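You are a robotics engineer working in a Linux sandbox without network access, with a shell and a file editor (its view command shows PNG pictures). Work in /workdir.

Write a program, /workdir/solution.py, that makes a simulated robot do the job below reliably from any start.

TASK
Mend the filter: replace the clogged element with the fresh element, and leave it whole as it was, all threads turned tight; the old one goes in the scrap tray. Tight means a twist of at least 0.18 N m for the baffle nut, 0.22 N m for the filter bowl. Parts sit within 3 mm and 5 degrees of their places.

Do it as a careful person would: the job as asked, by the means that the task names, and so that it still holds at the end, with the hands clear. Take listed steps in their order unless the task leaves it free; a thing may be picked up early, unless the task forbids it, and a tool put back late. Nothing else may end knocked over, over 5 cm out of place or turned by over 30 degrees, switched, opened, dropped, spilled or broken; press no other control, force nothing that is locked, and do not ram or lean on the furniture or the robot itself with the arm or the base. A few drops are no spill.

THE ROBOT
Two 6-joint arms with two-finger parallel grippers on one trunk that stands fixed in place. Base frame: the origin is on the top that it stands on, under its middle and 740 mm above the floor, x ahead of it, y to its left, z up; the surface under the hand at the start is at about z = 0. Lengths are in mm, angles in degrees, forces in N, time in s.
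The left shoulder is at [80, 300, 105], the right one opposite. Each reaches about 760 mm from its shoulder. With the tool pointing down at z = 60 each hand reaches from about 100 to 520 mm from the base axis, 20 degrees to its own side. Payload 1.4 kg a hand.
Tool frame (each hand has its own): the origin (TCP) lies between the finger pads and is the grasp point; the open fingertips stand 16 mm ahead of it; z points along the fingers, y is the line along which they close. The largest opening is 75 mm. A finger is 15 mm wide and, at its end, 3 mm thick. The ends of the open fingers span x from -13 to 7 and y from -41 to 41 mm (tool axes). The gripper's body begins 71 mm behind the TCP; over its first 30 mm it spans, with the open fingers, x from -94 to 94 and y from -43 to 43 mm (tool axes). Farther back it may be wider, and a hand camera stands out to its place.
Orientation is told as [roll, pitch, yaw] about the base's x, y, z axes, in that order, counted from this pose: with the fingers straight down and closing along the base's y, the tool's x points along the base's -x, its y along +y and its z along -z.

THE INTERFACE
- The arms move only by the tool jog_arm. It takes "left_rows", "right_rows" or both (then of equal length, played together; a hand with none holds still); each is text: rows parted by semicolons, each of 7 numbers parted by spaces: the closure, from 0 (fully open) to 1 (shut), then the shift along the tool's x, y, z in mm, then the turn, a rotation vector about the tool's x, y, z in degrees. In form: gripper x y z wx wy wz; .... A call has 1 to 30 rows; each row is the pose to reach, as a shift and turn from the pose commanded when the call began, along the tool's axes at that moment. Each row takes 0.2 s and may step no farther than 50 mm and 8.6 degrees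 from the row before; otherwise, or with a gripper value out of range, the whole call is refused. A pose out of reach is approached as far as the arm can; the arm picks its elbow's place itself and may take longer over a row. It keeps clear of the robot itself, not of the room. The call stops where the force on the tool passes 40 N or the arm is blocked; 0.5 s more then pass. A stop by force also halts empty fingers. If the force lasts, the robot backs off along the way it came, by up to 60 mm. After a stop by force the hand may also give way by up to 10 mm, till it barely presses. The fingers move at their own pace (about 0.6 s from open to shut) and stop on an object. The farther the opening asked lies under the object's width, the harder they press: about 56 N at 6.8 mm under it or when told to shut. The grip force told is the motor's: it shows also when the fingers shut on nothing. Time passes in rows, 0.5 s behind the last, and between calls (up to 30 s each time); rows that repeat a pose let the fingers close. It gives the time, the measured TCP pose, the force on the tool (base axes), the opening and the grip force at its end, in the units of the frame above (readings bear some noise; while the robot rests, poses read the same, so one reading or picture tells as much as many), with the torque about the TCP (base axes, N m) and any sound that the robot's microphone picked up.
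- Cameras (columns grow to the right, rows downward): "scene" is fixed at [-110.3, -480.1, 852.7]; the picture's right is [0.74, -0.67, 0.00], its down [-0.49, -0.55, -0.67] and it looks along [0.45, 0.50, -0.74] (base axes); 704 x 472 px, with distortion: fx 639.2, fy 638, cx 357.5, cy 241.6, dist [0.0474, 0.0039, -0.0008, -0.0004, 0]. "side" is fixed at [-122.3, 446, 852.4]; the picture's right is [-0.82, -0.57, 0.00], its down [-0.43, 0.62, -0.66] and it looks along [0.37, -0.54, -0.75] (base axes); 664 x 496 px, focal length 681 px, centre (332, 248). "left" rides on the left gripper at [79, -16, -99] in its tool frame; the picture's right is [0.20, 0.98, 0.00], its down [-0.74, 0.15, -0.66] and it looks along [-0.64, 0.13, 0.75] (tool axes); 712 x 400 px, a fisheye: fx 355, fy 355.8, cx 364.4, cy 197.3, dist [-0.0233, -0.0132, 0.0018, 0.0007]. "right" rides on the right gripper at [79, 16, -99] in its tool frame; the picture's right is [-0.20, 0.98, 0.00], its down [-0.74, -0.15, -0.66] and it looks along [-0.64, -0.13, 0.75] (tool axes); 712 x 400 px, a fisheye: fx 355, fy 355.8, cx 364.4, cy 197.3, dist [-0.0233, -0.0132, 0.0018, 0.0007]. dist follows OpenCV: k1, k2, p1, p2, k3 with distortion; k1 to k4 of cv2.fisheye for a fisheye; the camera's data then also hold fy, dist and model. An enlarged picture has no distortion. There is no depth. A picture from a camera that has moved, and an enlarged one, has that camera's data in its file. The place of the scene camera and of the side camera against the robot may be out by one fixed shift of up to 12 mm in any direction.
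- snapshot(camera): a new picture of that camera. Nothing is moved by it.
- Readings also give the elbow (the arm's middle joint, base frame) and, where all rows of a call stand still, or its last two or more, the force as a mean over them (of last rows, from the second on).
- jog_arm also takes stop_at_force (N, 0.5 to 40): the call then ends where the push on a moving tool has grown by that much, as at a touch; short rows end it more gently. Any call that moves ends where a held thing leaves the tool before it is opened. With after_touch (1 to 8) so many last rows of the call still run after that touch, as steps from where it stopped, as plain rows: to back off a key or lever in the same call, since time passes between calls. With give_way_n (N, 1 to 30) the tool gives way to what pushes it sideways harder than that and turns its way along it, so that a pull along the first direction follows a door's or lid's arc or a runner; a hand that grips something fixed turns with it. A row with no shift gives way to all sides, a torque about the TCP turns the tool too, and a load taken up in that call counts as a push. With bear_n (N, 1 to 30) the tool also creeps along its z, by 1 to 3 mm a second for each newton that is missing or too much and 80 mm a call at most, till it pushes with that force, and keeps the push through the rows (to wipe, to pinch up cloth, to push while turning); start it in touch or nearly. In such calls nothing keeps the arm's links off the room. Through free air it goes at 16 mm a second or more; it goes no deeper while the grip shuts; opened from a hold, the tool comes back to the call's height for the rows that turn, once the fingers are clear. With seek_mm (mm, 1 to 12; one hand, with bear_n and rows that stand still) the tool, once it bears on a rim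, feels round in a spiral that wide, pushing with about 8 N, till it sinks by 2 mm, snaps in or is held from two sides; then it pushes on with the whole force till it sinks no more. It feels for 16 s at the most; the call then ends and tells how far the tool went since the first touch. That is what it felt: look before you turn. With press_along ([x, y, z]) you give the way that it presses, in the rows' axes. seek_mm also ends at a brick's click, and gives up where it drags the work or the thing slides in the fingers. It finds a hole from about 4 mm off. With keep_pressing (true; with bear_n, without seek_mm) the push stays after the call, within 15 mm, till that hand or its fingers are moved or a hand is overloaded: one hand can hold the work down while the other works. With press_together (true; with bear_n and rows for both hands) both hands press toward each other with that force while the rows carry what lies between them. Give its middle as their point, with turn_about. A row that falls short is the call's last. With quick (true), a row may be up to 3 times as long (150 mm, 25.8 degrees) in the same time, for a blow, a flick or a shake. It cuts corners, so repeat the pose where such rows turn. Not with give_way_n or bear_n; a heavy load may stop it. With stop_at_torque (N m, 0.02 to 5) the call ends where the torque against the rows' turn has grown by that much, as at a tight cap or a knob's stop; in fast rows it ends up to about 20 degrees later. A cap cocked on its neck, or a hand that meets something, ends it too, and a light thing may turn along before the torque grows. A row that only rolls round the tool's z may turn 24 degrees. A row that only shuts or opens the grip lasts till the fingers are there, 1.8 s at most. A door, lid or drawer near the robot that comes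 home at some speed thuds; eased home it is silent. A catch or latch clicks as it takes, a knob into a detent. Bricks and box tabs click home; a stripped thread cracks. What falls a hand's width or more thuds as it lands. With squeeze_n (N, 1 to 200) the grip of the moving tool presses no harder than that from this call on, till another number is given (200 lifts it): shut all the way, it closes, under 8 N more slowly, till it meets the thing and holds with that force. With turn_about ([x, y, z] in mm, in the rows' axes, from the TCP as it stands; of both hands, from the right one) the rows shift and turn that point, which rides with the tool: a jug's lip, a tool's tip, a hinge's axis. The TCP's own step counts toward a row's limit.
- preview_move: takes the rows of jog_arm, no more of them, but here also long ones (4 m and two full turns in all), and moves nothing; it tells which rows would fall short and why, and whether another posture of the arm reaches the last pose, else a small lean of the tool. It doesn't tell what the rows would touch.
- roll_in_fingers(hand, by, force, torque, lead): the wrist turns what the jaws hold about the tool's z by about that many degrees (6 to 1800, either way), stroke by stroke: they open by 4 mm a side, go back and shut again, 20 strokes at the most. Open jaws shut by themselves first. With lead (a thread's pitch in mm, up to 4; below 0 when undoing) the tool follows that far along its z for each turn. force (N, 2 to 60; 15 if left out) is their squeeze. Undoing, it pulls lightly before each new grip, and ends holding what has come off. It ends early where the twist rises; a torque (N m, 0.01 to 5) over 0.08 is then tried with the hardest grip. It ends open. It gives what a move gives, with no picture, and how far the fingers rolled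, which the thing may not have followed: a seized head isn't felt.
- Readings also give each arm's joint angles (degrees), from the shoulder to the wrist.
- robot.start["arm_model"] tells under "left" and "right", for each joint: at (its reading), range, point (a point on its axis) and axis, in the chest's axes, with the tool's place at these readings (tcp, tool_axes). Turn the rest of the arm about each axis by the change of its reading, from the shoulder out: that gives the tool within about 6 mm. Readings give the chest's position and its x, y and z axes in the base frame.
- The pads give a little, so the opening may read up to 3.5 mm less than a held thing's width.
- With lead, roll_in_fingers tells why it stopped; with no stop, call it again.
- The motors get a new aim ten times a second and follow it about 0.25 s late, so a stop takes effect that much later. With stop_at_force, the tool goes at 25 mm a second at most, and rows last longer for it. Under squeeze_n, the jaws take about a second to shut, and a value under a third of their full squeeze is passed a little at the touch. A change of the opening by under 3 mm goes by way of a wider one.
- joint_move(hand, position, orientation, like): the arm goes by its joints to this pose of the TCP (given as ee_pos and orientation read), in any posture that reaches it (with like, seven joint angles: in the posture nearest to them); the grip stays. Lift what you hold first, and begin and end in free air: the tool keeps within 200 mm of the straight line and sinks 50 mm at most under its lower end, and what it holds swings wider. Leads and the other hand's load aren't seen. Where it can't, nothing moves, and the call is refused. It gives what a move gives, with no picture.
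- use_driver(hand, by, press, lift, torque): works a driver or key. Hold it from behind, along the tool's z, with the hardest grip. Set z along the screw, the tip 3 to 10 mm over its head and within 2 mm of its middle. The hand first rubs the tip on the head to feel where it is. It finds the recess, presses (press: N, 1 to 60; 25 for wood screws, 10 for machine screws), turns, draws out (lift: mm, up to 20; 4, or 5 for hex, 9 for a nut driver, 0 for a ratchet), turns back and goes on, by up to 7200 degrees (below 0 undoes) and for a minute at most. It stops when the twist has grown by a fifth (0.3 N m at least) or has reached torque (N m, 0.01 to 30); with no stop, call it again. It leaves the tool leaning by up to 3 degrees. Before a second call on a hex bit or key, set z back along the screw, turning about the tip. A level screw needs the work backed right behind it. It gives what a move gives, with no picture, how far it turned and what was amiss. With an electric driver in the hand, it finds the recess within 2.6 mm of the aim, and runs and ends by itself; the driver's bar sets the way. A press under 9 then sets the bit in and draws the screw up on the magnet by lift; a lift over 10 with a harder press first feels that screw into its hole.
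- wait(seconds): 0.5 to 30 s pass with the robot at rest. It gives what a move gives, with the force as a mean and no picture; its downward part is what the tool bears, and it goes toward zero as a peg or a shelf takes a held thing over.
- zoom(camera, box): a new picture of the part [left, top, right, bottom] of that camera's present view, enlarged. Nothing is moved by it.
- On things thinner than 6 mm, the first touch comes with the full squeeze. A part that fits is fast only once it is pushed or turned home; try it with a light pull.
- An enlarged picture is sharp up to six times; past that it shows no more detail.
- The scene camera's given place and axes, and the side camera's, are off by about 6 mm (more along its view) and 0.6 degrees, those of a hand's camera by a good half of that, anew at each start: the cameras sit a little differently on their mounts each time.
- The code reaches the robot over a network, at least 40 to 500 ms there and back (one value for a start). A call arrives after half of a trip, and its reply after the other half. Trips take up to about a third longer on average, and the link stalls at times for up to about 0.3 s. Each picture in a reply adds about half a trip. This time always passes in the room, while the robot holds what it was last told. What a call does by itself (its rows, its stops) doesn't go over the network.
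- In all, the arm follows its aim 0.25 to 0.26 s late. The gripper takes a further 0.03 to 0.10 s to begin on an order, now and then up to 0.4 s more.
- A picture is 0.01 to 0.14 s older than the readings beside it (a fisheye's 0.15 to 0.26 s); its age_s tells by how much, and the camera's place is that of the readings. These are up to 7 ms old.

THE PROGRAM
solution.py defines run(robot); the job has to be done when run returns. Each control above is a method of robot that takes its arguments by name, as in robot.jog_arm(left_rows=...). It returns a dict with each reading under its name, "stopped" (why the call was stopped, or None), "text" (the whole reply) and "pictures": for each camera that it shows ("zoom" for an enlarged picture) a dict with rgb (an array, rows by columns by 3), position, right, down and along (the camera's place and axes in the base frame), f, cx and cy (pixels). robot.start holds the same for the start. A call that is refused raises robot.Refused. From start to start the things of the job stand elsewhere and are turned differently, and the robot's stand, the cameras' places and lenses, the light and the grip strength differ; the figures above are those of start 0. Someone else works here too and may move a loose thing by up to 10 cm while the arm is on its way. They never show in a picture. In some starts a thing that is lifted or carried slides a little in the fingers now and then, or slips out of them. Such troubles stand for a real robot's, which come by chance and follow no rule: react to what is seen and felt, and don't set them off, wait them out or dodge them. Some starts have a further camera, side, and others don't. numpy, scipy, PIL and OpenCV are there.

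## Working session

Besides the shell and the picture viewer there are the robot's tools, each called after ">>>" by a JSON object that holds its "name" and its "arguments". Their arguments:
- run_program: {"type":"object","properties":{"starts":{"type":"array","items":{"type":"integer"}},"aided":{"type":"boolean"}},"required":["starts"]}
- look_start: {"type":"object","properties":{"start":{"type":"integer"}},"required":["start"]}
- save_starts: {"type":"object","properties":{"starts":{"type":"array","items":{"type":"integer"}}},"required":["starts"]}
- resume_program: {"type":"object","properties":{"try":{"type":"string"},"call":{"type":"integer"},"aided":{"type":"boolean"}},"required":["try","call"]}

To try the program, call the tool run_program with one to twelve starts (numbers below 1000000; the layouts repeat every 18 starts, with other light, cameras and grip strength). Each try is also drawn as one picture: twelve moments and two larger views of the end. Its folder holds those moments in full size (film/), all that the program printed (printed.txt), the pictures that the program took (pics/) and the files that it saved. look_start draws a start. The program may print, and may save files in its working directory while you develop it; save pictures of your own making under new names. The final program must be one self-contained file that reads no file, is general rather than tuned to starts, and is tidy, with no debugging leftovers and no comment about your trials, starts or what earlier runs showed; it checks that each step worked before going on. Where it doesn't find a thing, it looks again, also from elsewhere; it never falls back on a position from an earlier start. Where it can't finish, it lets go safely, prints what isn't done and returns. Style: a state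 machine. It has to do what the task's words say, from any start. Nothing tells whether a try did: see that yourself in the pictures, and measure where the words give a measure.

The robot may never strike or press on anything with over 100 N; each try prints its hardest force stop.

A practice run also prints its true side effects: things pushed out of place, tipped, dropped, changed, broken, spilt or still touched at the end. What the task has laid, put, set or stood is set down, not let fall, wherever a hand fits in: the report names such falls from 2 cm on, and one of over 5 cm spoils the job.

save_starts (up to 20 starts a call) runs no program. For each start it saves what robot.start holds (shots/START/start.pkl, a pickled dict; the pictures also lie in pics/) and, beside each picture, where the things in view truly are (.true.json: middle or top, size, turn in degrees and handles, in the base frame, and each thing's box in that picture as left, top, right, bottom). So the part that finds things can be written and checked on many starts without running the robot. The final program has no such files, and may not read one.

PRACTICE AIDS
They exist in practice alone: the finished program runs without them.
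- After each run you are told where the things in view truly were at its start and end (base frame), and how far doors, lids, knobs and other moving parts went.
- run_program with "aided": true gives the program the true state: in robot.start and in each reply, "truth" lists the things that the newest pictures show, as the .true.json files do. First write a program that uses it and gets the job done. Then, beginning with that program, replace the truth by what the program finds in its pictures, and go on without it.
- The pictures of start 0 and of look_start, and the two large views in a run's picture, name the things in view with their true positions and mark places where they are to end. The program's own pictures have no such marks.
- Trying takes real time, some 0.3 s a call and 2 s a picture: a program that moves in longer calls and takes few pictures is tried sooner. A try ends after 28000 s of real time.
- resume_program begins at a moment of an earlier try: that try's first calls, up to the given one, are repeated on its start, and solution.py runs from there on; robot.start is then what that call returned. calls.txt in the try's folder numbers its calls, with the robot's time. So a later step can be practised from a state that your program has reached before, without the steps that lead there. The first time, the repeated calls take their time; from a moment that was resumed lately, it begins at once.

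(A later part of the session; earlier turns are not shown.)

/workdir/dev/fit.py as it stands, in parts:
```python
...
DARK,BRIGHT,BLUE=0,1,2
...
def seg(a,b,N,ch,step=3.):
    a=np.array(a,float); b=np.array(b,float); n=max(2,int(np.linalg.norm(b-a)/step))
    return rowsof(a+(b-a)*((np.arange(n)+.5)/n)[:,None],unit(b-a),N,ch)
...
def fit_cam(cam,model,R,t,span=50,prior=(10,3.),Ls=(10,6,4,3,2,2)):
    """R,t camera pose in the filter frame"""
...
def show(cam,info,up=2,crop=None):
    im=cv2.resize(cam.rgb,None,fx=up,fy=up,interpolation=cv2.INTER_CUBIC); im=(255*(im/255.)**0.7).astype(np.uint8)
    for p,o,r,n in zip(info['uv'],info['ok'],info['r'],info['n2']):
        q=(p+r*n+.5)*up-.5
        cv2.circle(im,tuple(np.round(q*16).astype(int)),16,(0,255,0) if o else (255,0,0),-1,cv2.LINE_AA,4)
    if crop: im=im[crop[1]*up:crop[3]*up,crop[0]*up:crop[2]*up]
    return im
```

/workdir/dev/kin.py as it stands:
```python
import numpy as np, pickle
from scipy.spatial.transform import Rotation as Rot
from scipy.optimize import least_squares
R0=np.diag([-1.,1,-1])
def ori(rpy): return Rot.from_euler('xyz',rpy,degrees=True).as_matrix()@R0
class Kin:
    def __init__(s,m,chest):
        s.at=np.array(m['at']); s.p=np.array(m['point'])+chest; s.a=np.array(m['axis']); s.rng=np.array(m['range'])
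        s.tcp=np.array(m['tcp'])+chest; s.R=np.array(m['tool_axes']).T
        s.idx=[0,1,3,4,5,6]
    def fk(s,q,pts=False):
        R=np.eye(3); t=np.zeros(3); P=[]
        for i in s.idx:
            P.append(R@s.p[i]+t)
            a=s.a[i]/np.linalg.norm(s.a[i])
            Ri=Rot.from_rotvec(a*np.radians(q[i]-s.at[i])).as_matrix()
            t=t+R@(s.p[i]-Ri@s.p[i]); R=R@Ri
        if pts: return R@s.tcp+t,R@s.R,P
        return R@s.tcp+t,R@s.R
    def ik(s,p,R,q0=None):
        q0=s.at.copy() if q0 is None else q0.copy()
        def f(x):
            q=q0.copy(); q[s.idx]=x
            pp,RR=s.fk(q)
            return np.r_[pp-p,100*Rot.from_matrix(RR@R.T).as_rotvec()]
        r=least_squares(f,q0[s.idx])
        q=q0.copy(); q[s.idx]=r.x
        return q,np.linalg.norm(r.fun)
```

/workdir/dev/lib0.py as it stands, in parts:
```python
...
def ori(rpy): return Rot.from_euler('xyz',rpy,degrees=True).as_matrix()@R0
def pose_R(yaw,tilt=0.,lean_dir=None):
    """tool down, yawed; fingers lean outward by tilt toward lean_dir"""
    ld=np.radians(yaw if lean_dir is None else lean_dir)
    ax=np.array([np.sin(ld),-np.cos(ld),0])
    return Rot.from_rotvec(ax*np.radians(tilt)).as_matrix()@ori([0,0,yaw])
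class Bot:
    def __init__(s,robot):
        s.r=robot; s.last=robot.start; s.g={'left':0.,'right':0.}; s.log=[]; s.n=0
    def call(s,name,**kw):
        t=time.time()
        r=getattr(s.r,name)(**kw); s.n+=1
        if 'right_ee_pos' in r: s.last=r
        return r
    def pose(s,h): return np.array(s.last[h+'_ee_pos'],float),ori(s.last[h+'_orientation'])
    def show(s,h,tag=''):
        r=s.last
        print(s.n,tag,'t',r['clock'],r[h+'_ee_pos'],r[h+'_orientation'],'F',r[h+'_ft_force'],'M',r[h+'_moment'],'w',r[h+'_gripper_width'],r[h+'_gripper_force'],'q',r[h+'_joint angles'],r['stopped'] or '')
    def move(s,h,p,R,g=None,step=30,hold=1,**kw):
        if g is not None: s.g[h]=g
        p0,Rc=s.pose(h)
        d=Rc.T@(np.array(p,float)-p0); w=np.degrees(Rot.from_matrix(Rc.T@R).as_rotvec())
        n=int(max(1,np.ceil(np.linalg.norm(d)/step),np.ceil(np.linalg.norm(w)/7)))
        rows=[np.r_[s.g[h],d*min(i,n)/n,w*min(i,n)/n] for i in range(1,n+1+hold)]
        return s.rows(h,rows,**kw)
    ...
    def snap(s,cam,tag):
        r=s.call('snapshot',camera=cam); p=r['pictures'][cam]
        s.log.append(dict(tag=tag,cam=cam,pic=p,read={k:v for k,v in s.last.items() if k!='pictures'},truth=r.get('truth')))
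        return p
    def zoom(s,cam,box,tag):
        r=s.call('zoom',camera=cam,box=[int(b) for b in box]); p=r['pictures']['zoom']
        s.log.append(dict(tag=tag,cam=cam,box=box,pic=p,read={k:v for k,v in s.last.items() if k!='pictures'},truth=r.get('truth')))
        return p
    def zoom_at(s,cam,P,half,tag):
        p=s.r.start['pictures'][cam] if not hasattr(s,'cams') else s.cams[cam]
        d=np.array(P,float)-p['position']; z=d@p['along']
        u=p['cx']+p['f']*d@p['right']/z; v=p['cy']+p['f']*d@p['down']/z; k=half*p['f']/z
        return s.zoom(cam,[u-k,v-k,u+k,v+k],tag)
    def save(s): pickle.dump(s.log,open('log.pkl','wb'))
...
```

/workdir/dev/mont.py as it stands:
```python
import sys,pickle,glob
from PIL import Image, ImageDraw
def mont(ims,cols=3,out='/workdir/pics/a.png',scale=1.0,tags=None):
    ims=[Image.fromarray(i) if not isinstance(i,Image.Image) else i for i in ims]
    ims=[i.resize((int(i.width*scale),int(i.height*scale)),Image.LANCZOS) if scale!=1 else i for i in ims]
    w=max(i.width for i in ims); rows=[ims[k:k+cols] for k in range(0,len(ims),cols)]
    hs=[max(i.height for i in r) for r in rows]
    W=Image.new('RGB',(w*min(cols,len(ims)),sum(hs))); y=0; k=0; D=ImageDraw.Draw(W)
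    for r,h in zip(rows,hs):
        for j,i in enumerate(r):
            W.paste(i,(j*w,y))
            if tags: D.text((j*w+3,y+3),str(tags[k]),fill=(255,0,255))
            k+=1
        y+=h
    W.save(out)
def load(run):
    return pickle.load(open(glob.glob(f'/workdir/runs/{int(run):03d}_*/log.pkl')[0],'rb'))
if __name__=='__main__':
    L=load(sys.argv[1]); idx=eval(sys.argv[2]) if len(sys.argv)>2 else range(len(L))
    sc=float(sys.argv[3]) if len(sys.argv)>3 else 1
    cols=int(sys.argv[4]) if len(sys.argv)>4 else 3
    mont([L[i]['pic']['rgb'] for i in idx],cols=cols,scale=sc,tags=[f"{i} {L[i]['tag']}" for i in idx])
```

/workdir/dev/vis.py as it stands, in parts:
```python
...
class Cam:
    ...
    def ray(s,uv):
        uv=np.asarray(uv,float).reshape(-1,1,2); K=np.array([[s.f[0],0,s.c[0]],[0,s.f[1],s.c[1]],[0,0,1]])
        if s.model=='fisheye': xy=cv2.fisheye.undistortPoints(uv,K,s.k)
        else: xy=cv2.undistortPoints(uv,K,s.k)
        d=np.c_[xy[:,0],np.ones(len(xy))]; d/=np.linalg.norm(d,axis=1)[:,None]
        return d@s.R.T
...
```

>>> {"name": "run_program", "arguments": {"starts": [1,3,11], "aided": true}}

```text
start 1: the program ran to its end; ended at 35 s after 33 calls; force stops 0; side effects: none; picture: runs/005_start1/film.png
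truly, at the start (base frame, mm): fresh element middle [399.0, -196.0, 20.0], turned -103.0 degrees; baffle nut middle [280.0, -110.0, 99.0], turned -90.0 degrees; filter bowl middle [280.0, -110.0, 99.0], turned -90.0 degrees; clogged element middle [280.0, -110.0, 70.0], turned -90.0 degrees; scrap tray top [290.0, 110.0, 4.0], turned -90.0 degrees; scrap tray middle [290.0, 110.0, 13.0], turned -90.0 degrees; leaflet middle [621.0, -136.0, 133.0], turned -86.0 degrees
truly, at the end (base frame, mm): fresh element middle [399.0, -196.0, 20.0], turned -103.0 degrees; baffle nut middle [280.0, -110.0, 99.0], turned -90.0 degrees; filter bowl middle [280.0, -110.0, 99.0], turned -90.0 degrees; clogged element middle [280.0, -110.0, 70.0], turned -90.0 degrees; scrap tray top [290.0, 110.0, 4.0], turned -90.0 degrees; scrap tray middle [290.0, 110.0, 13.0], turned -90.0 degrees; leaflet middle [621.0, -136.0, 133.0], turned -86.0 degrees
2  t 3.8 [240.0, -146.4, 178.4] [-0.4, -4.4, 40.6] F [-0.6, -0.2, 0.0] M [-0.01, 0.01, 0.03] w 75.3 0.0 q [40.7, -1.0, 0.0, 92.7, 83.9, 90.4, 0.2] 
4  t 5.9 [242.8, -140.8, 180.6] [3.3, -4.1, 1.0] F [2.7, 0.9, 1.7] M [-0.02, 0.02, 0.07] w 75.3 0.0 q [34.9, -2.3, 0.0, 93.7, 83.4, 89.6, 33.9] 
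6  t 8.0 [243.3, -142.7, 179.8] [4.9, -0.9, -39.1] F [0.7, 0.5, -0.1] M [0.0, -0.02, -0.04] w 75.3 0.1 q [30.2, -7.4, 0.0, 99.1, 83.5, 89.1, 69.3] 
8  t 10.1 [240.4, -143.7, 179.2] [3.3, -3.5, 0.2] F [-0.1, 0.1, -0.3] M [0.04, 0.01, 0.0] w 75.3 0.1 q [34.4, -2.8, 0.0, 94.6, 83.5, 89.2, 34.2] 
10  t 12.2 [242.3, -141.8, 181.2] [0.2, -5.1, 40.9] F [2.5, 1.0, 2.7] M [-0.04, -0.03, 0.02] w 75.3 0.0 q [40.8, -0.5, 0.0, 91.6, 83.8, 89.8, 0.0] 
12  t 14.2 [243.2, -141.9, 179.3] [-3.5, -3.7, 80.8] F [0.5, 1.1, 1.0] M [0.02, 0.0, -0.02] w 75.3 0.1 q [47.1, -2.2, 0.0, 94.0, 83.3, 90.8, -33.5] 
14  t 16.3 [243.8, -142.9, 179.4] [-5.0, -0.9, 120.9] F [-0.1, -0.1, 1.1] M [0.03, -0.01, 0.0] w 75.3 0.0 q [51.0, -7.6, 0.0, 99.3, 83.3, 90.9, -69.9] 
16  t 19.6 [239.6, -143.4, 180.6] [-0.1, -4.8, 41.4] F [-0.1, -0.2, 0.1] M [0.03, 0.01, -0.01] w 75.3 0.1 q [41.2, -0.9, 0.0, 92.1, 83.9, 90.1, -0.2] 
18  t 20.9 [220.0, -162.0, 161.5] [-0.2, -0.1, 40.5] F [0.2, 0.9, -0.6] M [-0.01, 0.02, 0.02] w 75.3 0.1 q [40.9, -3.3, 0.0, 99.5, 83.7, 90.2, 0.4] 
20  t 22.2 [218.5, -163.4, 119.0] [0.0, 0.2, 40.5] F [1.6, 0.3, 0.6] M [-0.08, 0.0, 0.0] w 75.3 0.1 q [40.7, -3.9, 0.0, 109.8, 74.3, 90.0, 0.2] 
22  t 23.3 [205.1, -175.5, 100.9] [0.1, -0.2, 41.0] F [0.9, 0.6, 1.5] M [-0.05, 0.01, 0.0] w 75.3 0.1 q [40.6, -7.9, 0.0, 117.4, 70.3, 89.9, -0.4] 
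24  t 24.5 [203.7, -173.8, 100.1] [0.5, -9.7, 41.2] F [-0.2, 0.1, -0.1] M [-0.02, 0.06, 0.05] w 75.3 0.0 q [40.9, -17.1, 0.0, 123.8, 63.6, 89.5, -0.3] 
26  t 26.0 [203.8, -175.8, 98.4] [-0.4, 9.6, 40.5] F [-1.1, -0.2, -0.6] M [0.0, -0.03, 0.01] w 75.3 0.1 q [41.0, 1.0, 0.0, 112.1, 76.5, 90.3, 0.5] 
28  t 27.5 [220.8, -161.5, 178.3] [0.2, -2.8, 40.4] F [0.3, -0.5, -1.9] M [0.01, -0.01, -0.02] w 75.3 0.1 q [40.6, -4.9, 0.0, 96.7, 85.4, 89.8, 0.1] 
30  t 30.4 [277.8, -111.7, 177.1] [5.5, -2.0, -28.8] F [-1.3, -0.1, -1.1] M [-0.02, -0.01, 0.02] w 75.3 0.0 q [32.6, 3.1, 0.0, 89.5, 81.6, 89.1, 61.4] 
32  t 35.3 [282.1, -108.5, 174.8] [-5.7, -2.1, 110.4] F [0.6, 0.2, 0.8] M [0.01, 0.02, 0.0] w 75.3 0.0 q [48.8, 3.9, 0.0, 89.1, 80.9, 90.8, -61.5]

start 3: the program ran to its end; ended at 54 s after 33 calls; force stops 0; side effects: none; picture: runs/005_start3/film.png
truly, at the start (base frame, mm): fresh element middle [197.0, -160.0, 20.0], turned -177.0 degrees; baffle nut middle [280.0, -10.0, 99.0], turned -90.0 degrees; filter bowl middle [280.0, -10.0, 99.0], turned -90.0 degrees; clogged element middle [280.0, -10.0, 70.0], turned -90.0 degrees; scrap tray top [290.0, 210.0, 4.0], turned -90.0 degrees; scrap tray middle [290.0, 210.0, 13.0], turned -90.0 degrees; leaflet middle [478.0, 9.0, 133.0], turned -91.0 degrees
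truly, at the end (base frame, mm): fresh element middle [197.0, -160.0, 20.0], turned -177.0 degrees; baffle nut middle [280.0, -10.0, 99.0], turned -90.0 degrees; filter bowl middle [280.0, -10.0, 99.0], turned -90.0 degrees; clogged element middle [280.0, -10.0, 70.0], turned -90.0 degrees; scrap tray top [290.0, 210.0, 4.0], turned -90.0 degrees; scrap tray middle [290.0, 210.0, 13.0], turned -90.0 degrees; leaflet middle [478.0, 9.0, 133.0], turned -91.0 degrees
2  t 4.8 [248.6, -51.2, 178.1] [-0.4, -5.1, 52.4] F [-1.3, -0.5, -0.8] M [-0.01, -0.01, -0.02] w 75.1 0.1 q [53.0, 15.5, 0.0, 74.1, 85.4, 90.4, 0.6] 
4  t 8.0 [248.9, -49.0, 179.3] [2.7, -3.3, 13.6] F [-1.9, -2.2, -3.6] M [0.06, -0.04, 0.06] w 75.1 0.1 q [48.3, 14.6, 0.0, 75.1, 86.0, 89.7, 34.6] 
6  t 11.1 [250.3, -49.1, 180.7] [4.9, -0.8, -27.1] F [0.5, 0.5, 0.6] M [-0.01, 0.02, 0.03] w 75.1 0.0 q [44.8, 8.4, 0.0, 82.9, 83.8, 89.2, 71.8] 
8  t 14.2 [250.7, -50.6, 182.5] [3.9, -4.2, 11.8] F [2.0, 3.3, 1.5] M [-0.03, 0.07, -0.02] w 75.1 0.1 q [47.6, 13.2, 0.0, 76.1, 85.0, 89.3, 35.7] 
10  t 17.4 [249.2, -49.7, 179.5] [-0.1, -4.7, 53.0] F [-0.4, -1.2, -0.7] M [0.0, -0.03, -0.04] w 75.1 0.1 q [53.0, 16.3, 0.0, 72.8, 86.3, 90.1, 0.0] 
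12  t 20.5 [249.5, -49.4, 178.6] [-3.1, -3.6, 92.7] F [0.6, 1.8, 0.6] M [-0.03, 0.01, -0.04] w 75.1 0.0 q [57.7, 14.2, 0.0, 75.9, 85.3, 90.5, -34.9] 
14  t 23.7 [250.1, -49.1, 179.6] [-4.9, -0.9, 133.1] F [2.6, 3.9, 1.9] M [-0.09, 0.04, -0.05] w 75.1 0.1 q [60.8, 8.2, 0.0, 83.3, 83.5, 90.6, -72.3] 
16  t 28.0 [249.0, -50.9, 181.4] [-0.2, -5.4, 53.4] F [-0.1, -0.9, -0.3] M [-0.02, 0.01, 0.01] w 75.1 0.0 q [52.9, 15.4, 0.0, 73.4, 85.8, 90.1, -0.5] 
18  t 30.3 [233.0, -73.8, 158.4] [0.1, 0.6, 52.5] F [0.0, 0.7, 0.0] M [-0.02, 0.03, 0.0] w 75.1 0.1 q [52.5, 13.5, 0.0, 81.9, 85.1, 89.9, 0.1] 
20  t 32.8 [230.1, -73.2, 120.0] [0.1, 0.0, 52.7] F [3.5, 3.5, 2.7] M [-0.05, 0.05, 0.05] w 75.1 0.1 q [53.0, 12.1, 0.0, 92.3, 75.6, 89.9, 0.3] 
22  t 35.0 [219.2, -89.0, 100.8] [0.0, -0.1, 52.7] F [0.9, 0.3, 0.4] M [0.01, 0.0, 0.0] w 75.1 0.2 q [52.9, 8.1, 0.0, 101.4, 70.4, 90.0, 0.2] 
24  t 37.3 [219.4, -90.2, 99.9] [0.2, -9.9, 52.8] F [0.1, 1.9, 0.4] M [-0.03, 0.01, 0.03] w 75.1 0.1 q [52.7, -1.2, 0.0, 110.6, 60.7, 89.8, -0.2] 
26  t 39.9 [220.4, -90.1, 102.0] [-0.4, 9.2, 53.1] F [-0.3, -1.1, -0.1] M [0.0, 0.0, -0.04] w 75.1 0.0 q [52.9, 16.6, 0.0, 93.1, 79.5, 90.4, -0.2] 
28  t 42.5 [232.8, -72.6, 177.1] [0.1, -2.4, 52.8] F [-0.9, -0.4, -0.8] M [0.03, -0.04, -0.01] w 75.1 0.1 q [52.7, 11.7, 0.0, 79.4, 86.5, 89.9, -0.1] 
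30  t 46.6 [276.7, -11.4, 178.3] [5.7, -1.8, -17.0] F [-1.3, -0.3, 0.0] M [-0.02, 0.04, 0.02] w 75.1 0.2 q [46.4, 19.8, 0.0, 68.9, 85.3, 89.0, 63.4] 
32  t 52.7 [283.4, -10.6, 171.1] [-5.5, -2.0, 122.0] F [2.8, 4.2, 2.5] M [0.0, -0.05, -0.05] w 75.1 0.0 q [58.8, 20.7, 0.0, 69.3, 84.1, 90.8, -63.1]

start 11: the program ran to its end; ended at 46 s after 33 calls; force stops 0; side effects: none; picture: runs/005_start11/film.png
truly, at the start (base frame, mm): fresh element middle [146.0, -235.0, 20.0], turned -163.0 degrees; baffle nut middle [180.0, -60.0, 99.0], turned -90.0 degrees; filter bowl middle [180.0, -60.0, 99.0], turned -90.0 degrees; clogged element middle [180.0, -60.0, 70.0], turned -90.0 degrees; scrap tray top [190.0, 160.0, 4.0], turned -90.0 degrees; leaflet middle [455.0, -118.0, 133.0], turned -85.0 degrees; scrap tray middle [190.0, 160.0, 13.0], turned -90.0 degrees
truly, at the end (base frame, mm): fresh element middle [146.0, -235.0, 20.0], turned -163.0 degrees; baffle nut middle [180.0, -60.0, 99.0], turned -90.0 degrees; filter bowl middle [180.0, -60.0, 99.0], turned -90.0 degrees; clogged element middle [180.0, -60.0, 70.0], turned -90.0 degrees; scrap tray top [190.0, 160.0, 4.0], turned -90.0 degrees; scrap tray middle [190.0, 160.0, 13.0], turned -90.0 degrees; leaflet middle [455.0, -118.0, 133.0], turned -85.0 degrees
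2  t 4.6 [155.5, -107.8, 178.3] [-0.6, -4.6, 62.8] F [-0.4, -1.0, 0.2] M [-0.01, -0.02, -0.01] w 74.8 0.1 q [63.9, -5.9, 0.0, 97.3, 84.0, 90.7, 1.0] 
4  t 7.3 [159.4, -102.0, 180.2] [3.5, -3.8, 24.2] F [-0.1, 1.3, -0.9] M [-0.01, 0.01, 0.02] w 74.8 0.1 q [56.6, -6.6, 0.0, 97.7, 83.8, 89.1, 32.3] 
6  t 10.1 [157.5, -103.3, 180.3] [5.3, -0.9, -16.7] F [0.4, 0.6, 0.7] M [-0.01, 0.0, 0.04] w 74.8 0.1 q [52.1, -12.3, 0.0, 102.9, 84.2, 88.9, 68.8] 
8  t 12.8 [156.2, -107.3, 179.1] [3.1, -3.3, 22.6] F [-0.3, -0.3, -1.4] M [0.08, -0.05, 0.05] w 74.8 0.0 q [56.4, -7.6, 0.0, 98.8, 84.2, 89.2, 33.7] 
10  t 15.5 [158.1, -103.9, 181.1] [-0.1, -5.3, 63.3] F [0.7, 3.1, 3.8] M [-0.09, 0.01, -0.03] w 74.8 0.1 q [63.4, -5.4, 0.0, 96.2, 83.9, 90.1, 0.1] 
12  t 18.3 [157.5, -104.0, 179.4] [-3.2, -3.8, 103.8] F [0.5, 0.6, -0.5] M [0.0, 0.0, -0.01] w 74.8 0.0 q [70.3, -7.1, 0.0, 98.3, 83.9, 90.6, -33.4] 
14  t 21.0 [157.5, -104.6, 180.3] [-5.2, -0.8, 143.4] F [0.0, 1.0, 0.7] M [-0.04, 0.01, 0.0] w 74.8 0.0 q [75.2, -12.5, 0.0, 103.1, 84.3, 91.1, -68.3] 
16  t 24.8 [157.6, -105.4, 179.0] [-0.3, -4.8, 63.9] F [-0.4, -1.2, -0.3] M [-0.02, -0.01, 0.01] w 74.8 0.0 q [63.6, -5.4, 0.0, 96.7, 83.9, 90.2, -0.3] 
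18  t 26.7 [144.5, -130.3, 161.4] [0.2, -0.1, 63.4] F [1.3, 0.8, 0.4] M [0.04, -0.02, 0.0] w 74.8 0.1 q [63.4, -7.9, 0.0, 103.6, 84.2, 89.8, 0.1] 
20  t 28.6 [143.7, -132.1, 120.2] [0.2, 0.2, 63.3] F [0.2, 1.3, 0.3] M [-0.05, 0.03, 0.0] w 74.8 0.1 q [63.3, -8.7, 0.0, 113.7, 75.1, 89.8, 0.0] 
22  t 30.3 [135.2, -150.3, 99.1] [0.2, 0.4, 63.2] F [0.2, 2.0, 0.7] M [-0.02, -0.01, -0.01] w 74.8 0.1 q [63.2, -12.7, 0.0, 121.8, 71.2, 89.8, -0.1] 
24  t 32.2 [136.0, -149.3, 100.6] [-0.5, -10.2, 63.5] F [0.0, 0.8, 0.7] M [-0.05, 0.0, -0.02] w 74.8 0.0 q [63.7, -22.9, 0.0, 127.4, 65.3, 90.5, 0.2] 
26  t 34.2 [134.5, -150.8, 104.0] [0.3, 9.4, 63.9] F [-1.6, -3.1, 2.5] M [0.44, -0.19, -0.01] w 74.8 0.0 q [63.4, -4.5, 0.0, 116.1, 77.8, 89.8, -0.5] 
28  t 36.4 [146.0, -128.3, 171.9] [-0.2, -2.3, 63.3] F [-0.1, 0.0, -0.9] M [0.04, -0.07, 0.03] w 74.8 0.1 q [63.6, -9.0, 0.0, 101.7, 84.9, 90.2, 0.2] 
30  t 39.9 [175.7, -62.6, 178.7] [5.9, -2.1, -6.2] F [-0.3, 0.9, -0.8] M [0.0, 0.01, 0.01] w 74.8 0.1 q [55.0, -2.4, 0.0, 94.7, 81.6, 89.0, 61.2] 
32  t 45.4 [184.1, -57.5, 174.8] [-5.5, -2.2, 132.6] F [-0.9, -1.7, -1.0] M [0.05, -0.05, -0.03] w 74.8 0.2 q [71.5, -0.4, 0.0, 93.6, 81.0, 90.7, -61.1]
```

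```bash
cd /workdir/dev
cat > t4.py <<'EOF'
from fit import *
from mont import mont
import sys
ims=[];out={}
for s in (1,3,11):
    L=pickle.load(open(f'/workdir/runs/005_start{s}/log.pkl','rb'))
    F=np.array([x for x in json.load(open(f'/workdir/shots/{s}/pics/000_scene.true.json'))['things'] if x['name']=='filter bowl'][0]['centre']); F[2]=0
    out[s]=[]
    for i,l in enumerate(L):
        c=Cam(l['pic']); R,t,info=fit_cam(c,whole,c.R,c.t-F)
        from kin import ori
        p=np.array(l['read']['right_ee_pos']); Rt=ori(l['read']['right_orientation'])
        dR=R@c.R.T; ptrue=t+F+dR@(p-c.t)
        print(s,i,l['tag'].ljust(16),info['n'],'%.2f %.2f'%(info['good'],info['rms']),'dTCP',(ptrue-p).round(1),'drot',np.degrees(Rot.from_matrix(dR).as_rotvec()).round(1))
        out[s].append((l['read'],c.R,c.t,R,t+F,info['H'],info['good']))
        if s==1 and i in(0,2,9,14): ims.append(show(c,info,2,(130,0,580,260)))
pickle.dump(out,open('fits5.pkl','wb'))
mont(ims,cols=2)
EOF
python3 t4.py
```

```text
1 0 -50 180 5 0      190 0.88 0.34 dTCP [-8.2  7.5  4.7] drot [ 3.  -1.7  0. ]
1 1 -50 180 5 -40    210 0.86 0.38 dTCP [-7.3  9.5  6.5] drot [ 2.7 -2.2  0.1]
1 2 -50 180 5 -80    158 0.86 0.37 dTCP [-5.6 10.4  8.1] drot [ 2.4 -2.8 -0.1]
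1 3 -50 180 5 -40    211 0.89 0.39 dTCP [-7.3  9.4  6.5] drot [ 2.6 -2.4 -0.1]
1 4 -50 180 5 0      180 0.90 0.37 dTCP [-7.9  7.5  5.3] drot [ 2.8 -1.8  0. ]
1 5 -50 180 5 40     136 0.88 0.33 dTCP [-9.8  5.8  7.9] drot [ 2.6 -1.3  0.3]
1 6 -50 180 5 80     110 0.87 0.31 dTCP [-8.1  5.3  8.6] drot [ 2.6 -1.1  0.1]
1 7 -50 180 5 0      186 0.90 0.35 dTCP [-9.3  8.3  5. ] drot [ 3.  -1.8  0.3]
1 8 -80 160 0 0      188 0.86 0.37 dTCP [-8.4  8.5  3.8] drot [ 3.  -1.7  0.1]
1 9 -80 120 0 0      186 0.80 0.38 dTCP [-8.   7.7  2.7] drot [ 3.2 -2.   0.1]
1 10 -100 100 0 0     185 0.76 0.33 dTCP [-8.1  7.7  3.2] drot [ 2.9 -1.9 -0.1]
1 11 -100 100 10 0    184 0.78 0.33 dTCP [-8.9  7.2  4.4] drot [ 3.  -2.   0.2]
1 12 -100 100 -10 0   185 0.78 0.42 dTCP [-7.   9.6  0.9] drot [ 3.2 -1.9 -0.1]
1 13 -80 180 3 0      191 0.90 0.35 dTCP [-9.   8.   4.7] drot [ 3.  -1.9 -0. ]
1 14 0 175 6 -70      139 0.88 0.36 dTCP [-6.3 10.7  8.3] drot [ 2.3 -2.8 -0.2]
1 15 0 175 6 70       65 0.88 0.32 dTCP [-5.9  4.3  8.1] drot [ 3.1 -0.8 -0.1]
3 0 -50 180 5 0      171 0.88 0.33 dTCP [-11.3   5.1   0.8] drot [ 1.4 -2.1  0.9]
3 1 -50 180 5 -40    206 0.92 0.35 dTCP [-10.5   8.3   0.5] drot [ 1.1 -2.4  0.8]
3 2 -50 180 5 -80    160 0.96 0.37 dTCP [-8.2  8.5  1.8] drot [ 0.9 -2.5  0.6]
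3 3 -50 180 5 -40    203 0.91 0.37 dTCP [-8.3  7.2  0.9] drot [ 1.3 -2.   0.4]
3 4 -50 180 5 0      172 0.87 0.35 dTCP [-11.2   5.7   1.1] drot [ 1.4 -1.9  0.8]
3 5 -50 180 5 40     147 0.86 0.30 dTCP [-11.4   3.4   2.8] drot [ 1.2 -1.5  0.8]
3 6 -50 180 5 80     128 0.85 0.29 dTCP [-9.6  0.3  2.9] drot [ 2.2 -1.2  0.5]
3 7 -50 180 5 0      167 0.88 0.27 dTCP [-11.7   6.1   1.5] drot [ 1.4 -1.9  1.2]
3 8 -80 160 0 0      181 0.83 0.35 dTCP [-11.3   5.9   0.1] drot [ 1.4 -2.   1.1]
3 9 -80 120 0 0      180 0.81 0.33 dTCP [-10.4   5.8  -0.6] drot [ 1.4 -2.1  0.6]
3 10 -100 100 0 0     181 0.82 0.39 dTCP [-9.7  6.1 -1.4] drot [ 1.3 -2.   0.5]
3 11 -100 100 10 0    179 0.82 0.32 dTCP [-10.7   6.   -0.3] drot [ 1.2 -2.3  0.7]
3 12 -100 100 -10 0   181 0.81 0.39 dTCP [-10.1   7.3  -2.6] drot [ 1.6 -2.4  0.7]
3 13 -80 180 3 0      182 0.83 0.36 dTCP [-9.7  5.6  0.1] drot [ 1.6 -1.4  0.9]
3 14 0 175 6 -70      151 0.91 0.29 dTCP [-9.2  9.5  1.3] drot [ 0.7 -2.5  0.5]
3 15 0 175 6 70       89 0.93 0.29 dTCP [-8.9  3.   1.9] drot [ 1.3 -1.   0.6]
11 0 -50 180 5 0      189 0.79 0.42 dTCP [  4.7 -14.9   4. ] drot [-2.   0.8  0.8]
11 1 -50 180 5 -40    182 0.84 0.27 dTCP [  7.3 -10.2   1.1] drot [-2.4  1.7  1.1]
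11 2 -50 180 5 -80    147 0.90 0.41 dTCP [  4.1 -10.4  -0.8] drot [-2.3  0.1  0.9]
11 3 -50 180 5 -40    185 0.83 0.31 dTCP [  7.7 -10.5   1.2] drot [-2.4  1.6  0.8]
11 4 -50 180 5 0      187 0.84 0.39 dTCP [  3.7 -12.4   4. ] drot [-2.8  0.5  0.9]
11 5 -50 180 5 40     186 0.78 0.34 dTCP [  4.5 -16.    3.5] drot [-2.7  0.3  0.8]
11 6 -50 180 5 80     177 0.82 0.40 dTCP [  7.5 -18.4   0.3] drot [-2.8  0.8  0.3]
11 7 -50 180 5 0      189 0.81 0.35 dTCP [  2.7 -13.6   4.6] drot [-2.2  0.5  1.1]
11 8 -80 160 0 0      182 0.70 0.29 dTCP [  6.5 -11.6   2. ] drot [-2.2  1.5  1.1]
11 9 -80 120 0 0      178 0.63 0.33 dTCP [  7.1 -11.5   1.3] drot [-2.2  1.9  1.3]
11 10 -100 100 0 0     177 0.61 0.35 dTCP [  2.6 -16.2   0.2] drot [0.1 0.3 0.7]
11 11 -100 100 10 0    176 0.57 0.36 dTCP [  3.9 -13.   -2.2] drot [-2.3 -0.1  0.2]
11 12 -100 100 -10 0   177 0.68 0.33 dTCP [  8.2 -10.4   3.2] drot [-2.1  1.9  1.1]
11 13 -80 180 3 0      182 0.66 0.26 dTCP [  7.1 -12.4   1.2] drot [-2.1  1.5  0.8]
11 14 0 175 6 -70      145 0.94 0.37 dTCP [  4.9 -10.    0.3] drot [-2.5  0.4  0.6]
11 15 0 175 6 70       136 0.88 0.33 dTCP [  6.3 -16.4   0.5] drot [-2.9  0.8  0.5]
```

View /workdir/pics/a.png

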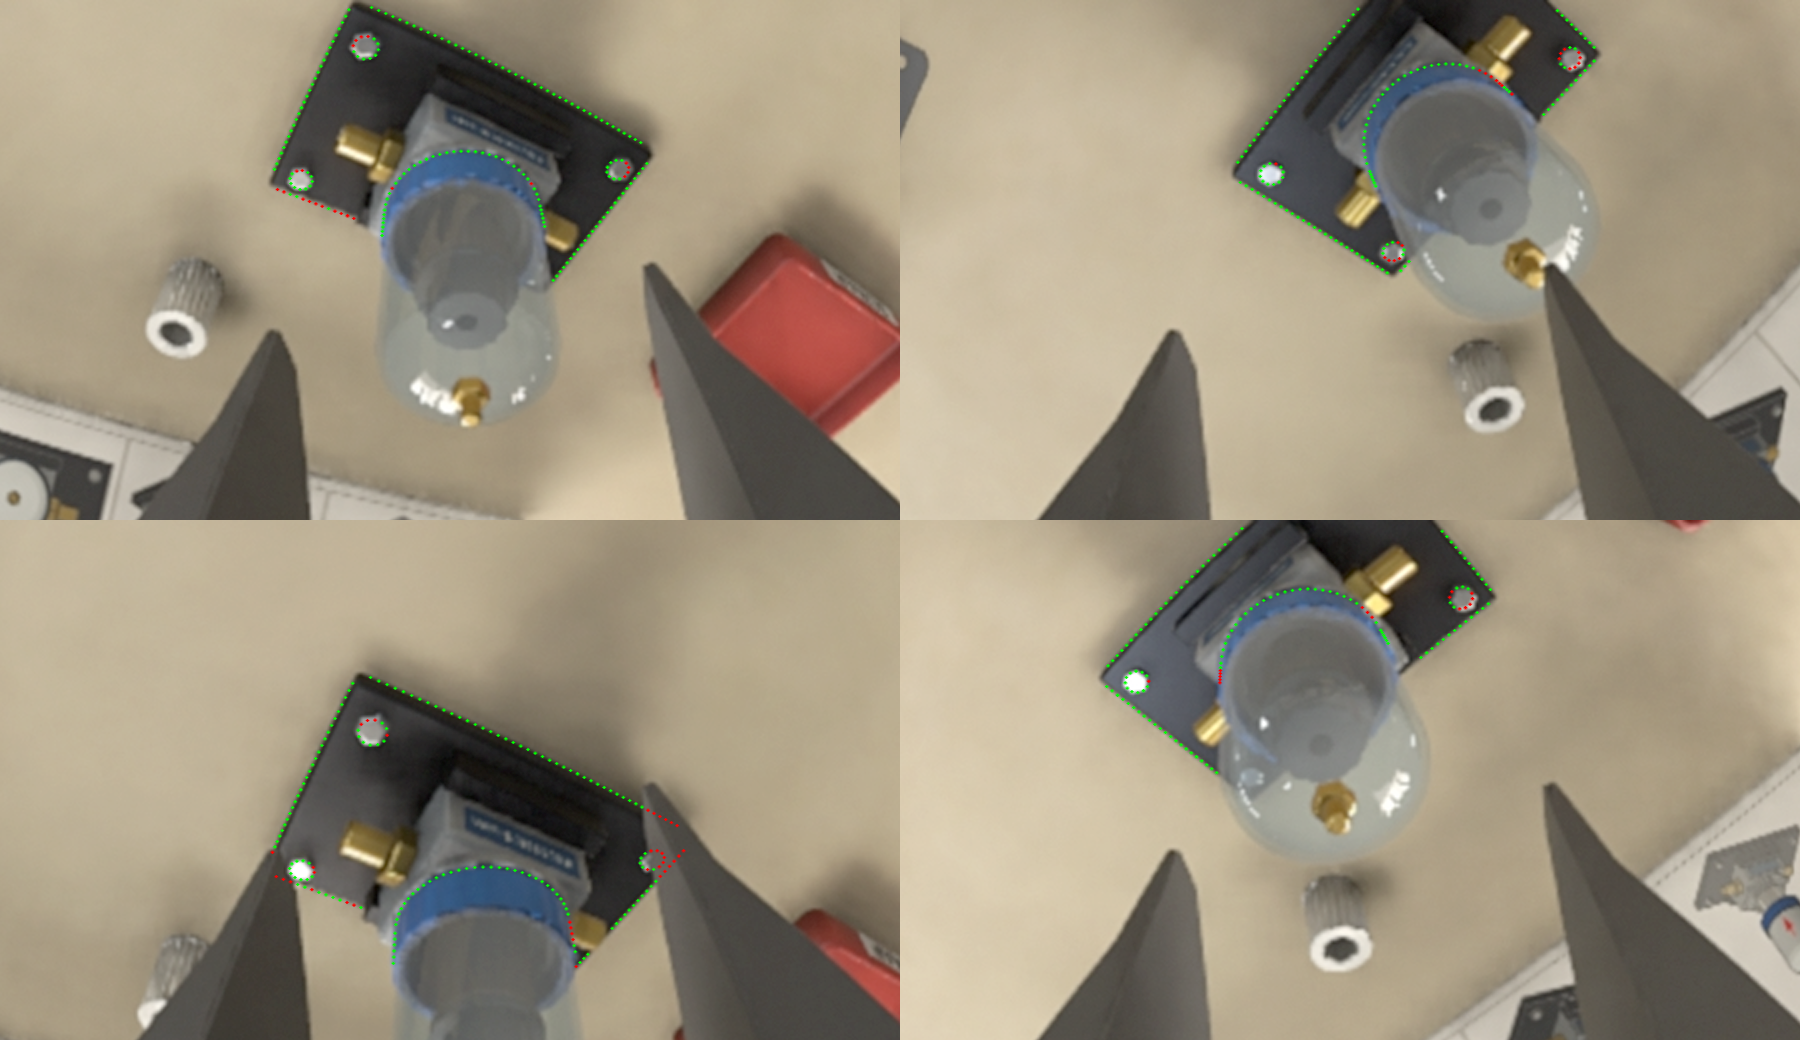

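```bash
cd /workdir/dev; python3 - <<'EOF'
s=open('lib0.py').read()
s=s.replace("class Bot:","def say(*a):\n    with open('log.txt','a') as f: print(*a,file=f)\nclass Bot:").replace("        print(s.n,tag","        say(s.n,tag")
open('lib0.py','w').write(s)
EOF
cat > e4.py <<'EOF'
def run(robot):
    b=Bot(robot); h='right'
    b.move(h,[280,-280,220],pose_R(0,20))
    P=np.array([330,-100,330.]); e=robot.start['pictures']['side']['position']
    v=(P-e)/np.linalg.norm(P-e); z=np.cross(v,[0,0,1]); z/=np.linalg.norm(z)
    if z[0]<0: z=-z
    for k,(x,g) in enumerate([(v,0),(np.cross(v,z),0),(v,1)]):
        R=np.array([x,np.cross(z,x),z]).T
        b.move(h,P,R,g=g,hold=3); b.move(h,P,R); b.show(h)
        b.zoom_at('side',P-z*45,80,'f')
        b.snap(h,'h'); b.zoom(h,[200,100,560,300],'hz')
    b.save()
EOF
cat lib0.py e4.py > ../solution.py
```

```text
(no output)
```

>>> {"name": "run_program", "arguments": {"starts": [3]}}

```text
start 3: the program ran to its end; ended at 25 s after 16 calls; force stops 0; side effects: none; picture: runs/006_start3/film.png
truly, at the start (base frame, mm): fresh element middle [197.0, -160.0, 20.0], turned -177.0 degrees; baffle nut middle [280.0, -10.0, 99.0], turned -90.0 degrees; filter bowl middle [280.0, -10.0, 99.0], turned -90.0 degrees; clogged element middle [280.0, -10.0, 70.0], turned -90.0 degrees; scrap tray top [290.0, 210.0, 4.0], turned -90.0 degrees; scrap tray middle [290.0, 210.0, 13.0], turned -90.0 degrees; leaflet middle [478.0, 9.0, 133.0], turned -91.0 degrees
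truly, at the end (base frame, mm): fresh element middle [197.0, -160.0, 20.0], turned -177.0 degrees; baffle nut middle [280.0, -10.0, 99.0], turned -90.0 degrees; filter bowl middle [280.0, -10.0, 99.0], turned -90.0 degrees; clogged element middle [280.0, -10.0, 70.0], turned -90.0 degrees; scrap tray top [290.0, 210.0, 4.0], turned -90.0 degrees; scrap tray middle [290.0, 210.0, 13.0], turned -90.0 degrees; leaflet middle [478.0, 9.0, 133.0], turned -91.0 degrees
```

```bash
cd /workdir/dev; cut -c1-70 ../runs/006_start3/log.txt; python3 - <<'EOF'
from mont import *
import numpy as np
L=load(6)
mont([(255*(L[i]['pic']['rgb']/255.)**0.6).astype(np.uint8) for i in (0,3,6,2)],cols=2)
EOF
```

```text
3  t 7.5 [329.6, -100.0, 330.3] [89.9, -55.3, -44.9] F [0.7, 1.2, -0.1
8  t 15.3 [329.4, -99.6, 329.7] [-90.0, -34.6, 134.6] F [1.0, 0.1, -0.
13  t 23.1 [330.3, -98.8, 328.4] [89.8, -55.3, -44.7] F [-1.1, -1.1, -
```

View /workdir/pics/a.png

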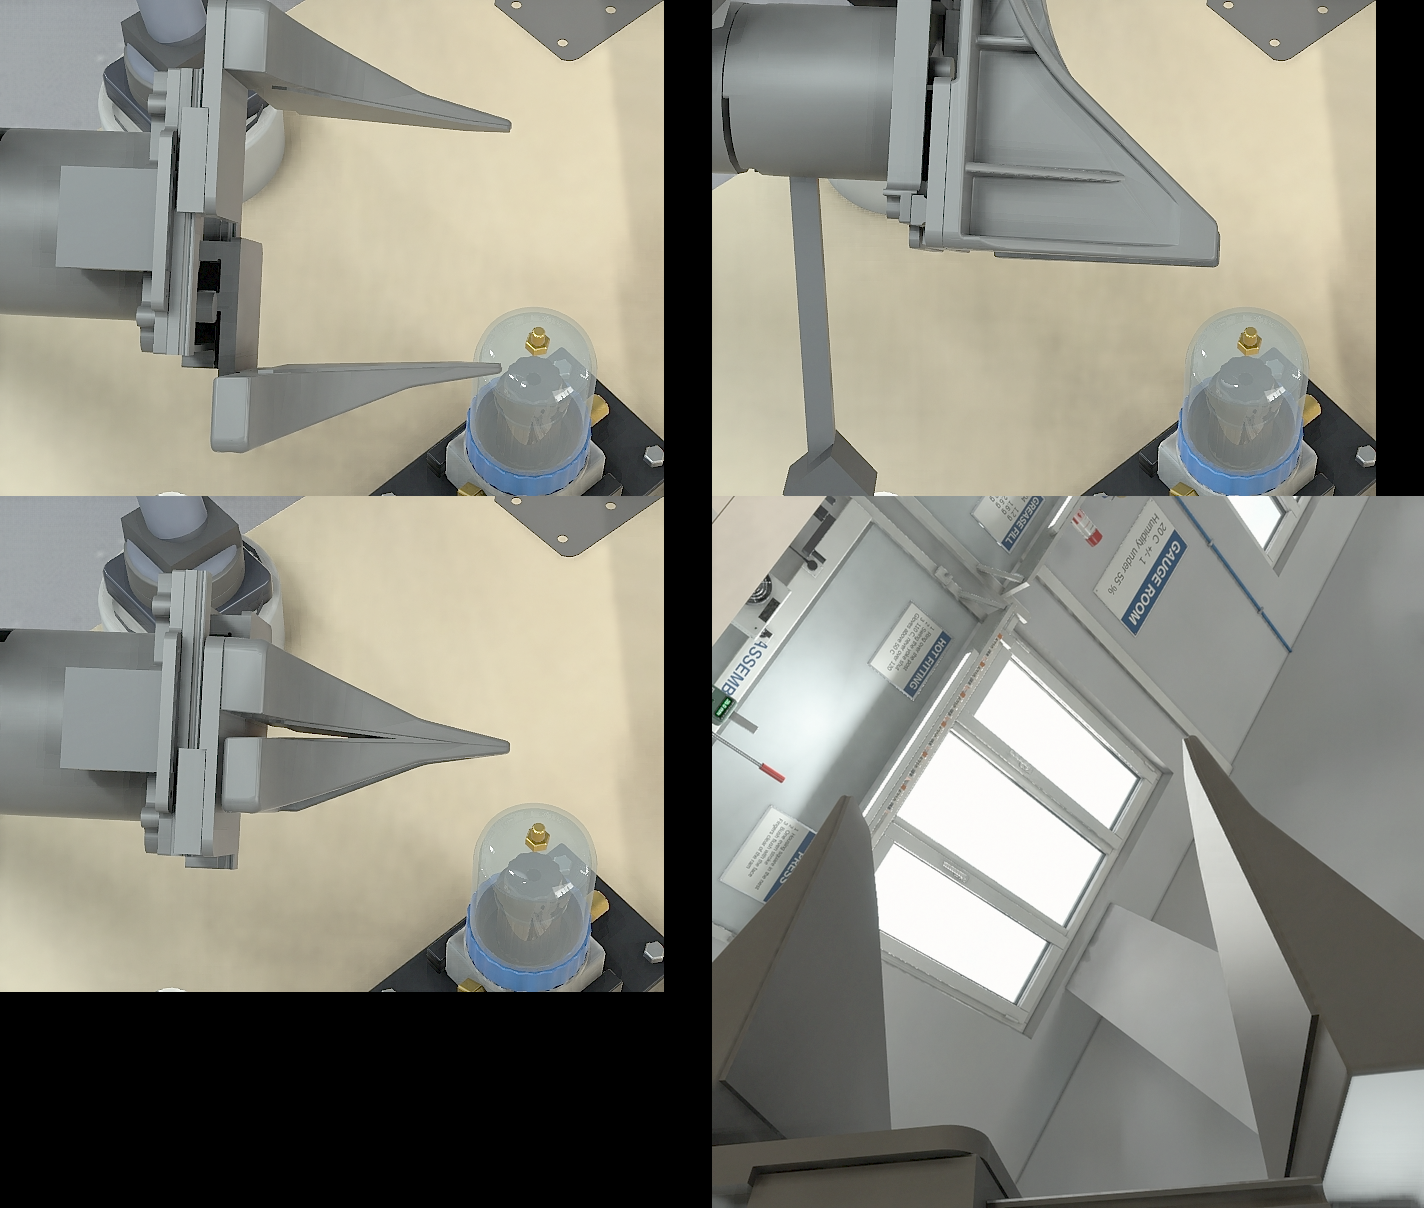

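```bash
cd /workdir/dev
cat > t5.py <<'EOF'
from fit import *
from kin import ori
from mont import mont
def tool_cam(p,read,h):
    c=Cam(p); Rt=ori(read[h+'_orientation']); pt=np.array(read[h+'_ee_pos'])
    c.R=Rt.T@c.R; c.t=Rt.T@(c.t-pt); return c
def finger_edges(w,g):
    E=[]
    for s in (1,-1):
        y=lambda d: s*(w/2+d)
        E.append(seg([g[0]-2,y(0+g[2]*0.1),14],[g[0]-2-g[1]*30,y(g[2]),-16],[-1,0,1],DARK,1.2))
        E.append(seg([7,y(g[3]),14],[7,y(g[4]),-11],[0,s,0],DARK,1.2))
        E.append(seg([7,y(g[5]),-16],[7,y(g[6]),-36],[0,s,0],DARK,1.5))
        E.append(seg([g[7],y(.4),16],[g[7],y(2.),16],[0,0,1],DARK,.4))
        E.append(seg([5,y(0),16],[-3,y(0),16],[0,0,1],DARK,1.5))
    return np.concatenate(E)
if __name__=='__main__':
    L=pickle.load(open('/workdir/runs/006_start3/log.pkl','rb'))
    c=tool_cam(L[2]['pic'],L[2]['read'],'right'); print(c.t.round(2),c.R.round(4))
    def on(c,uv,ax,v):
        d=c.ray(uv); return (c.t+d*((v-c.t[ax])/d[:,ax])[:,None]).round(1)
    o=np.array([712,496])
    print('left-in-pic inner',on(c,np.array([(849,797),(866,817),(873,850),(880,950),(891,1128)])-o,1,-37.5))
    print('left outer',on(c,np.array([(839,797),(782,895),(714,972)])-o,0,7))
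    print('right inner',on(c,np.array([(1185,740),(1184,770),(1205,900),(1266,1175)])-o,1,37.5))
    print('right outer',on(c,np.array([(1194,737),(1250,806),(1420,935)])-o,0,7))
    print('right ridge',on(c,np.array([(1188,745),(1312,1015)])-o,1,37.5))
    d=pickle.load(open('/workdir/shots/5/start.pkl','rb'))
    for s in range(4):
      d=pickle.load(open(f'/workdir/shots/{s}/start.pkl','rb'))
      for h in ('left','right'):
        c=tool_cam(d['pictures'][h],d,h); print(h,c.t.round(2),c.R[:,2].round(4),c.f,c.c,c.k,c.rgb.shape)
EOF
python3 t5.py
```

```text
[ 78.05  15.23 -97.44] [[-2.024e-01 -7.391e-01 -6.425e-01]
 [ 9.793e-01 -1.534e-01 -1.321e-01]
 [-9.000e-04 -6.559e-01  7.548e-01]]
left-in-pic inner [[ 10.7 -37.5   6.5]
 [  2.8 -37.5   9.5]
 [ -3.6 -37.5   5.5]
 [-17.  -37.5 -12.3]
 [-38.1 -37.5 -41.4]]
left outer [[  7.  -42.9  12.9]
 [  7.  -46.9 -16.9]
 [  7.  -53.7 -33.6]]
right inner [[-10.2  37.5  38. ]
 [-22.2  37.5  41.8]
 [-48.5  37.5  17.7]
 [-74.3  37.5 -42.7]]
right outer [[  7.   35.1  12.2]
 [  7.   39.8 -12.5]
 [  7.   53.2 -44.2]]
right ridge [[ -9.1  37.5  33.9]
 [  2.5  37.5 -51.4]]
left [  79.65  -16.89 -100.47] [-0.6431  0.1346  0.7538] [355.  355.8] [364.4 197.3] [-0.0233 -0.0132  0.0018  0.0007] (400, 712, 3)
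right [ 78.94  14.66 -99.31] [-0.6437 -0.1333  0.7536] [355.  355.8] [364.4 197.3] [-0.0233 -0.0132  0.0018  0.0007] (400, 712, 3)
left [  79.51  -16.22 -100.2 ] [-0.6431  0.133   0.7541] [355.  355.8] [364.4 197.3] [-0.0233 -0.0132  0.0018  0.0007] (400, 712, 3)
right [ 79.78  15.12 -99.43] [-0.6435 -0.1336  0.7537] [355.  355.8] [364.4 197.3] [-0.0233 -0.0132  0.0018  0.0007] (400, 712, 3)
left [  79.22  -16.78 -100.76] [-0.6426  0.132   0.7547] [355.  355.8] [364.4 197.3] [-0.0233 -0.0132  0.0018  0.0007] (400, 712, 3)
right [ 78.01  14.69 -99.36] [-0.6434 -0.1345  0.7537] [355.  355.8] [364.4 197.3] [-0.0233 -0.0132  0.0018  0.0007] (400, 712, 3)
left [  79.12  -17.3  -100.74] [-0.6432  0.1337  0.7539] [355.  355.8] [364.4 197.3] [-0.0233 -0.0132  0.0018  0.0007] (400, 712, 3)
right [ 77.03  16.47 -99.43] [-0.6438 -0.1332  0.7535] [355.  355.8] [364.4 197.3] [-0.0233 -0.0132  0.0018  0.0007] (400, 712, 3)
```

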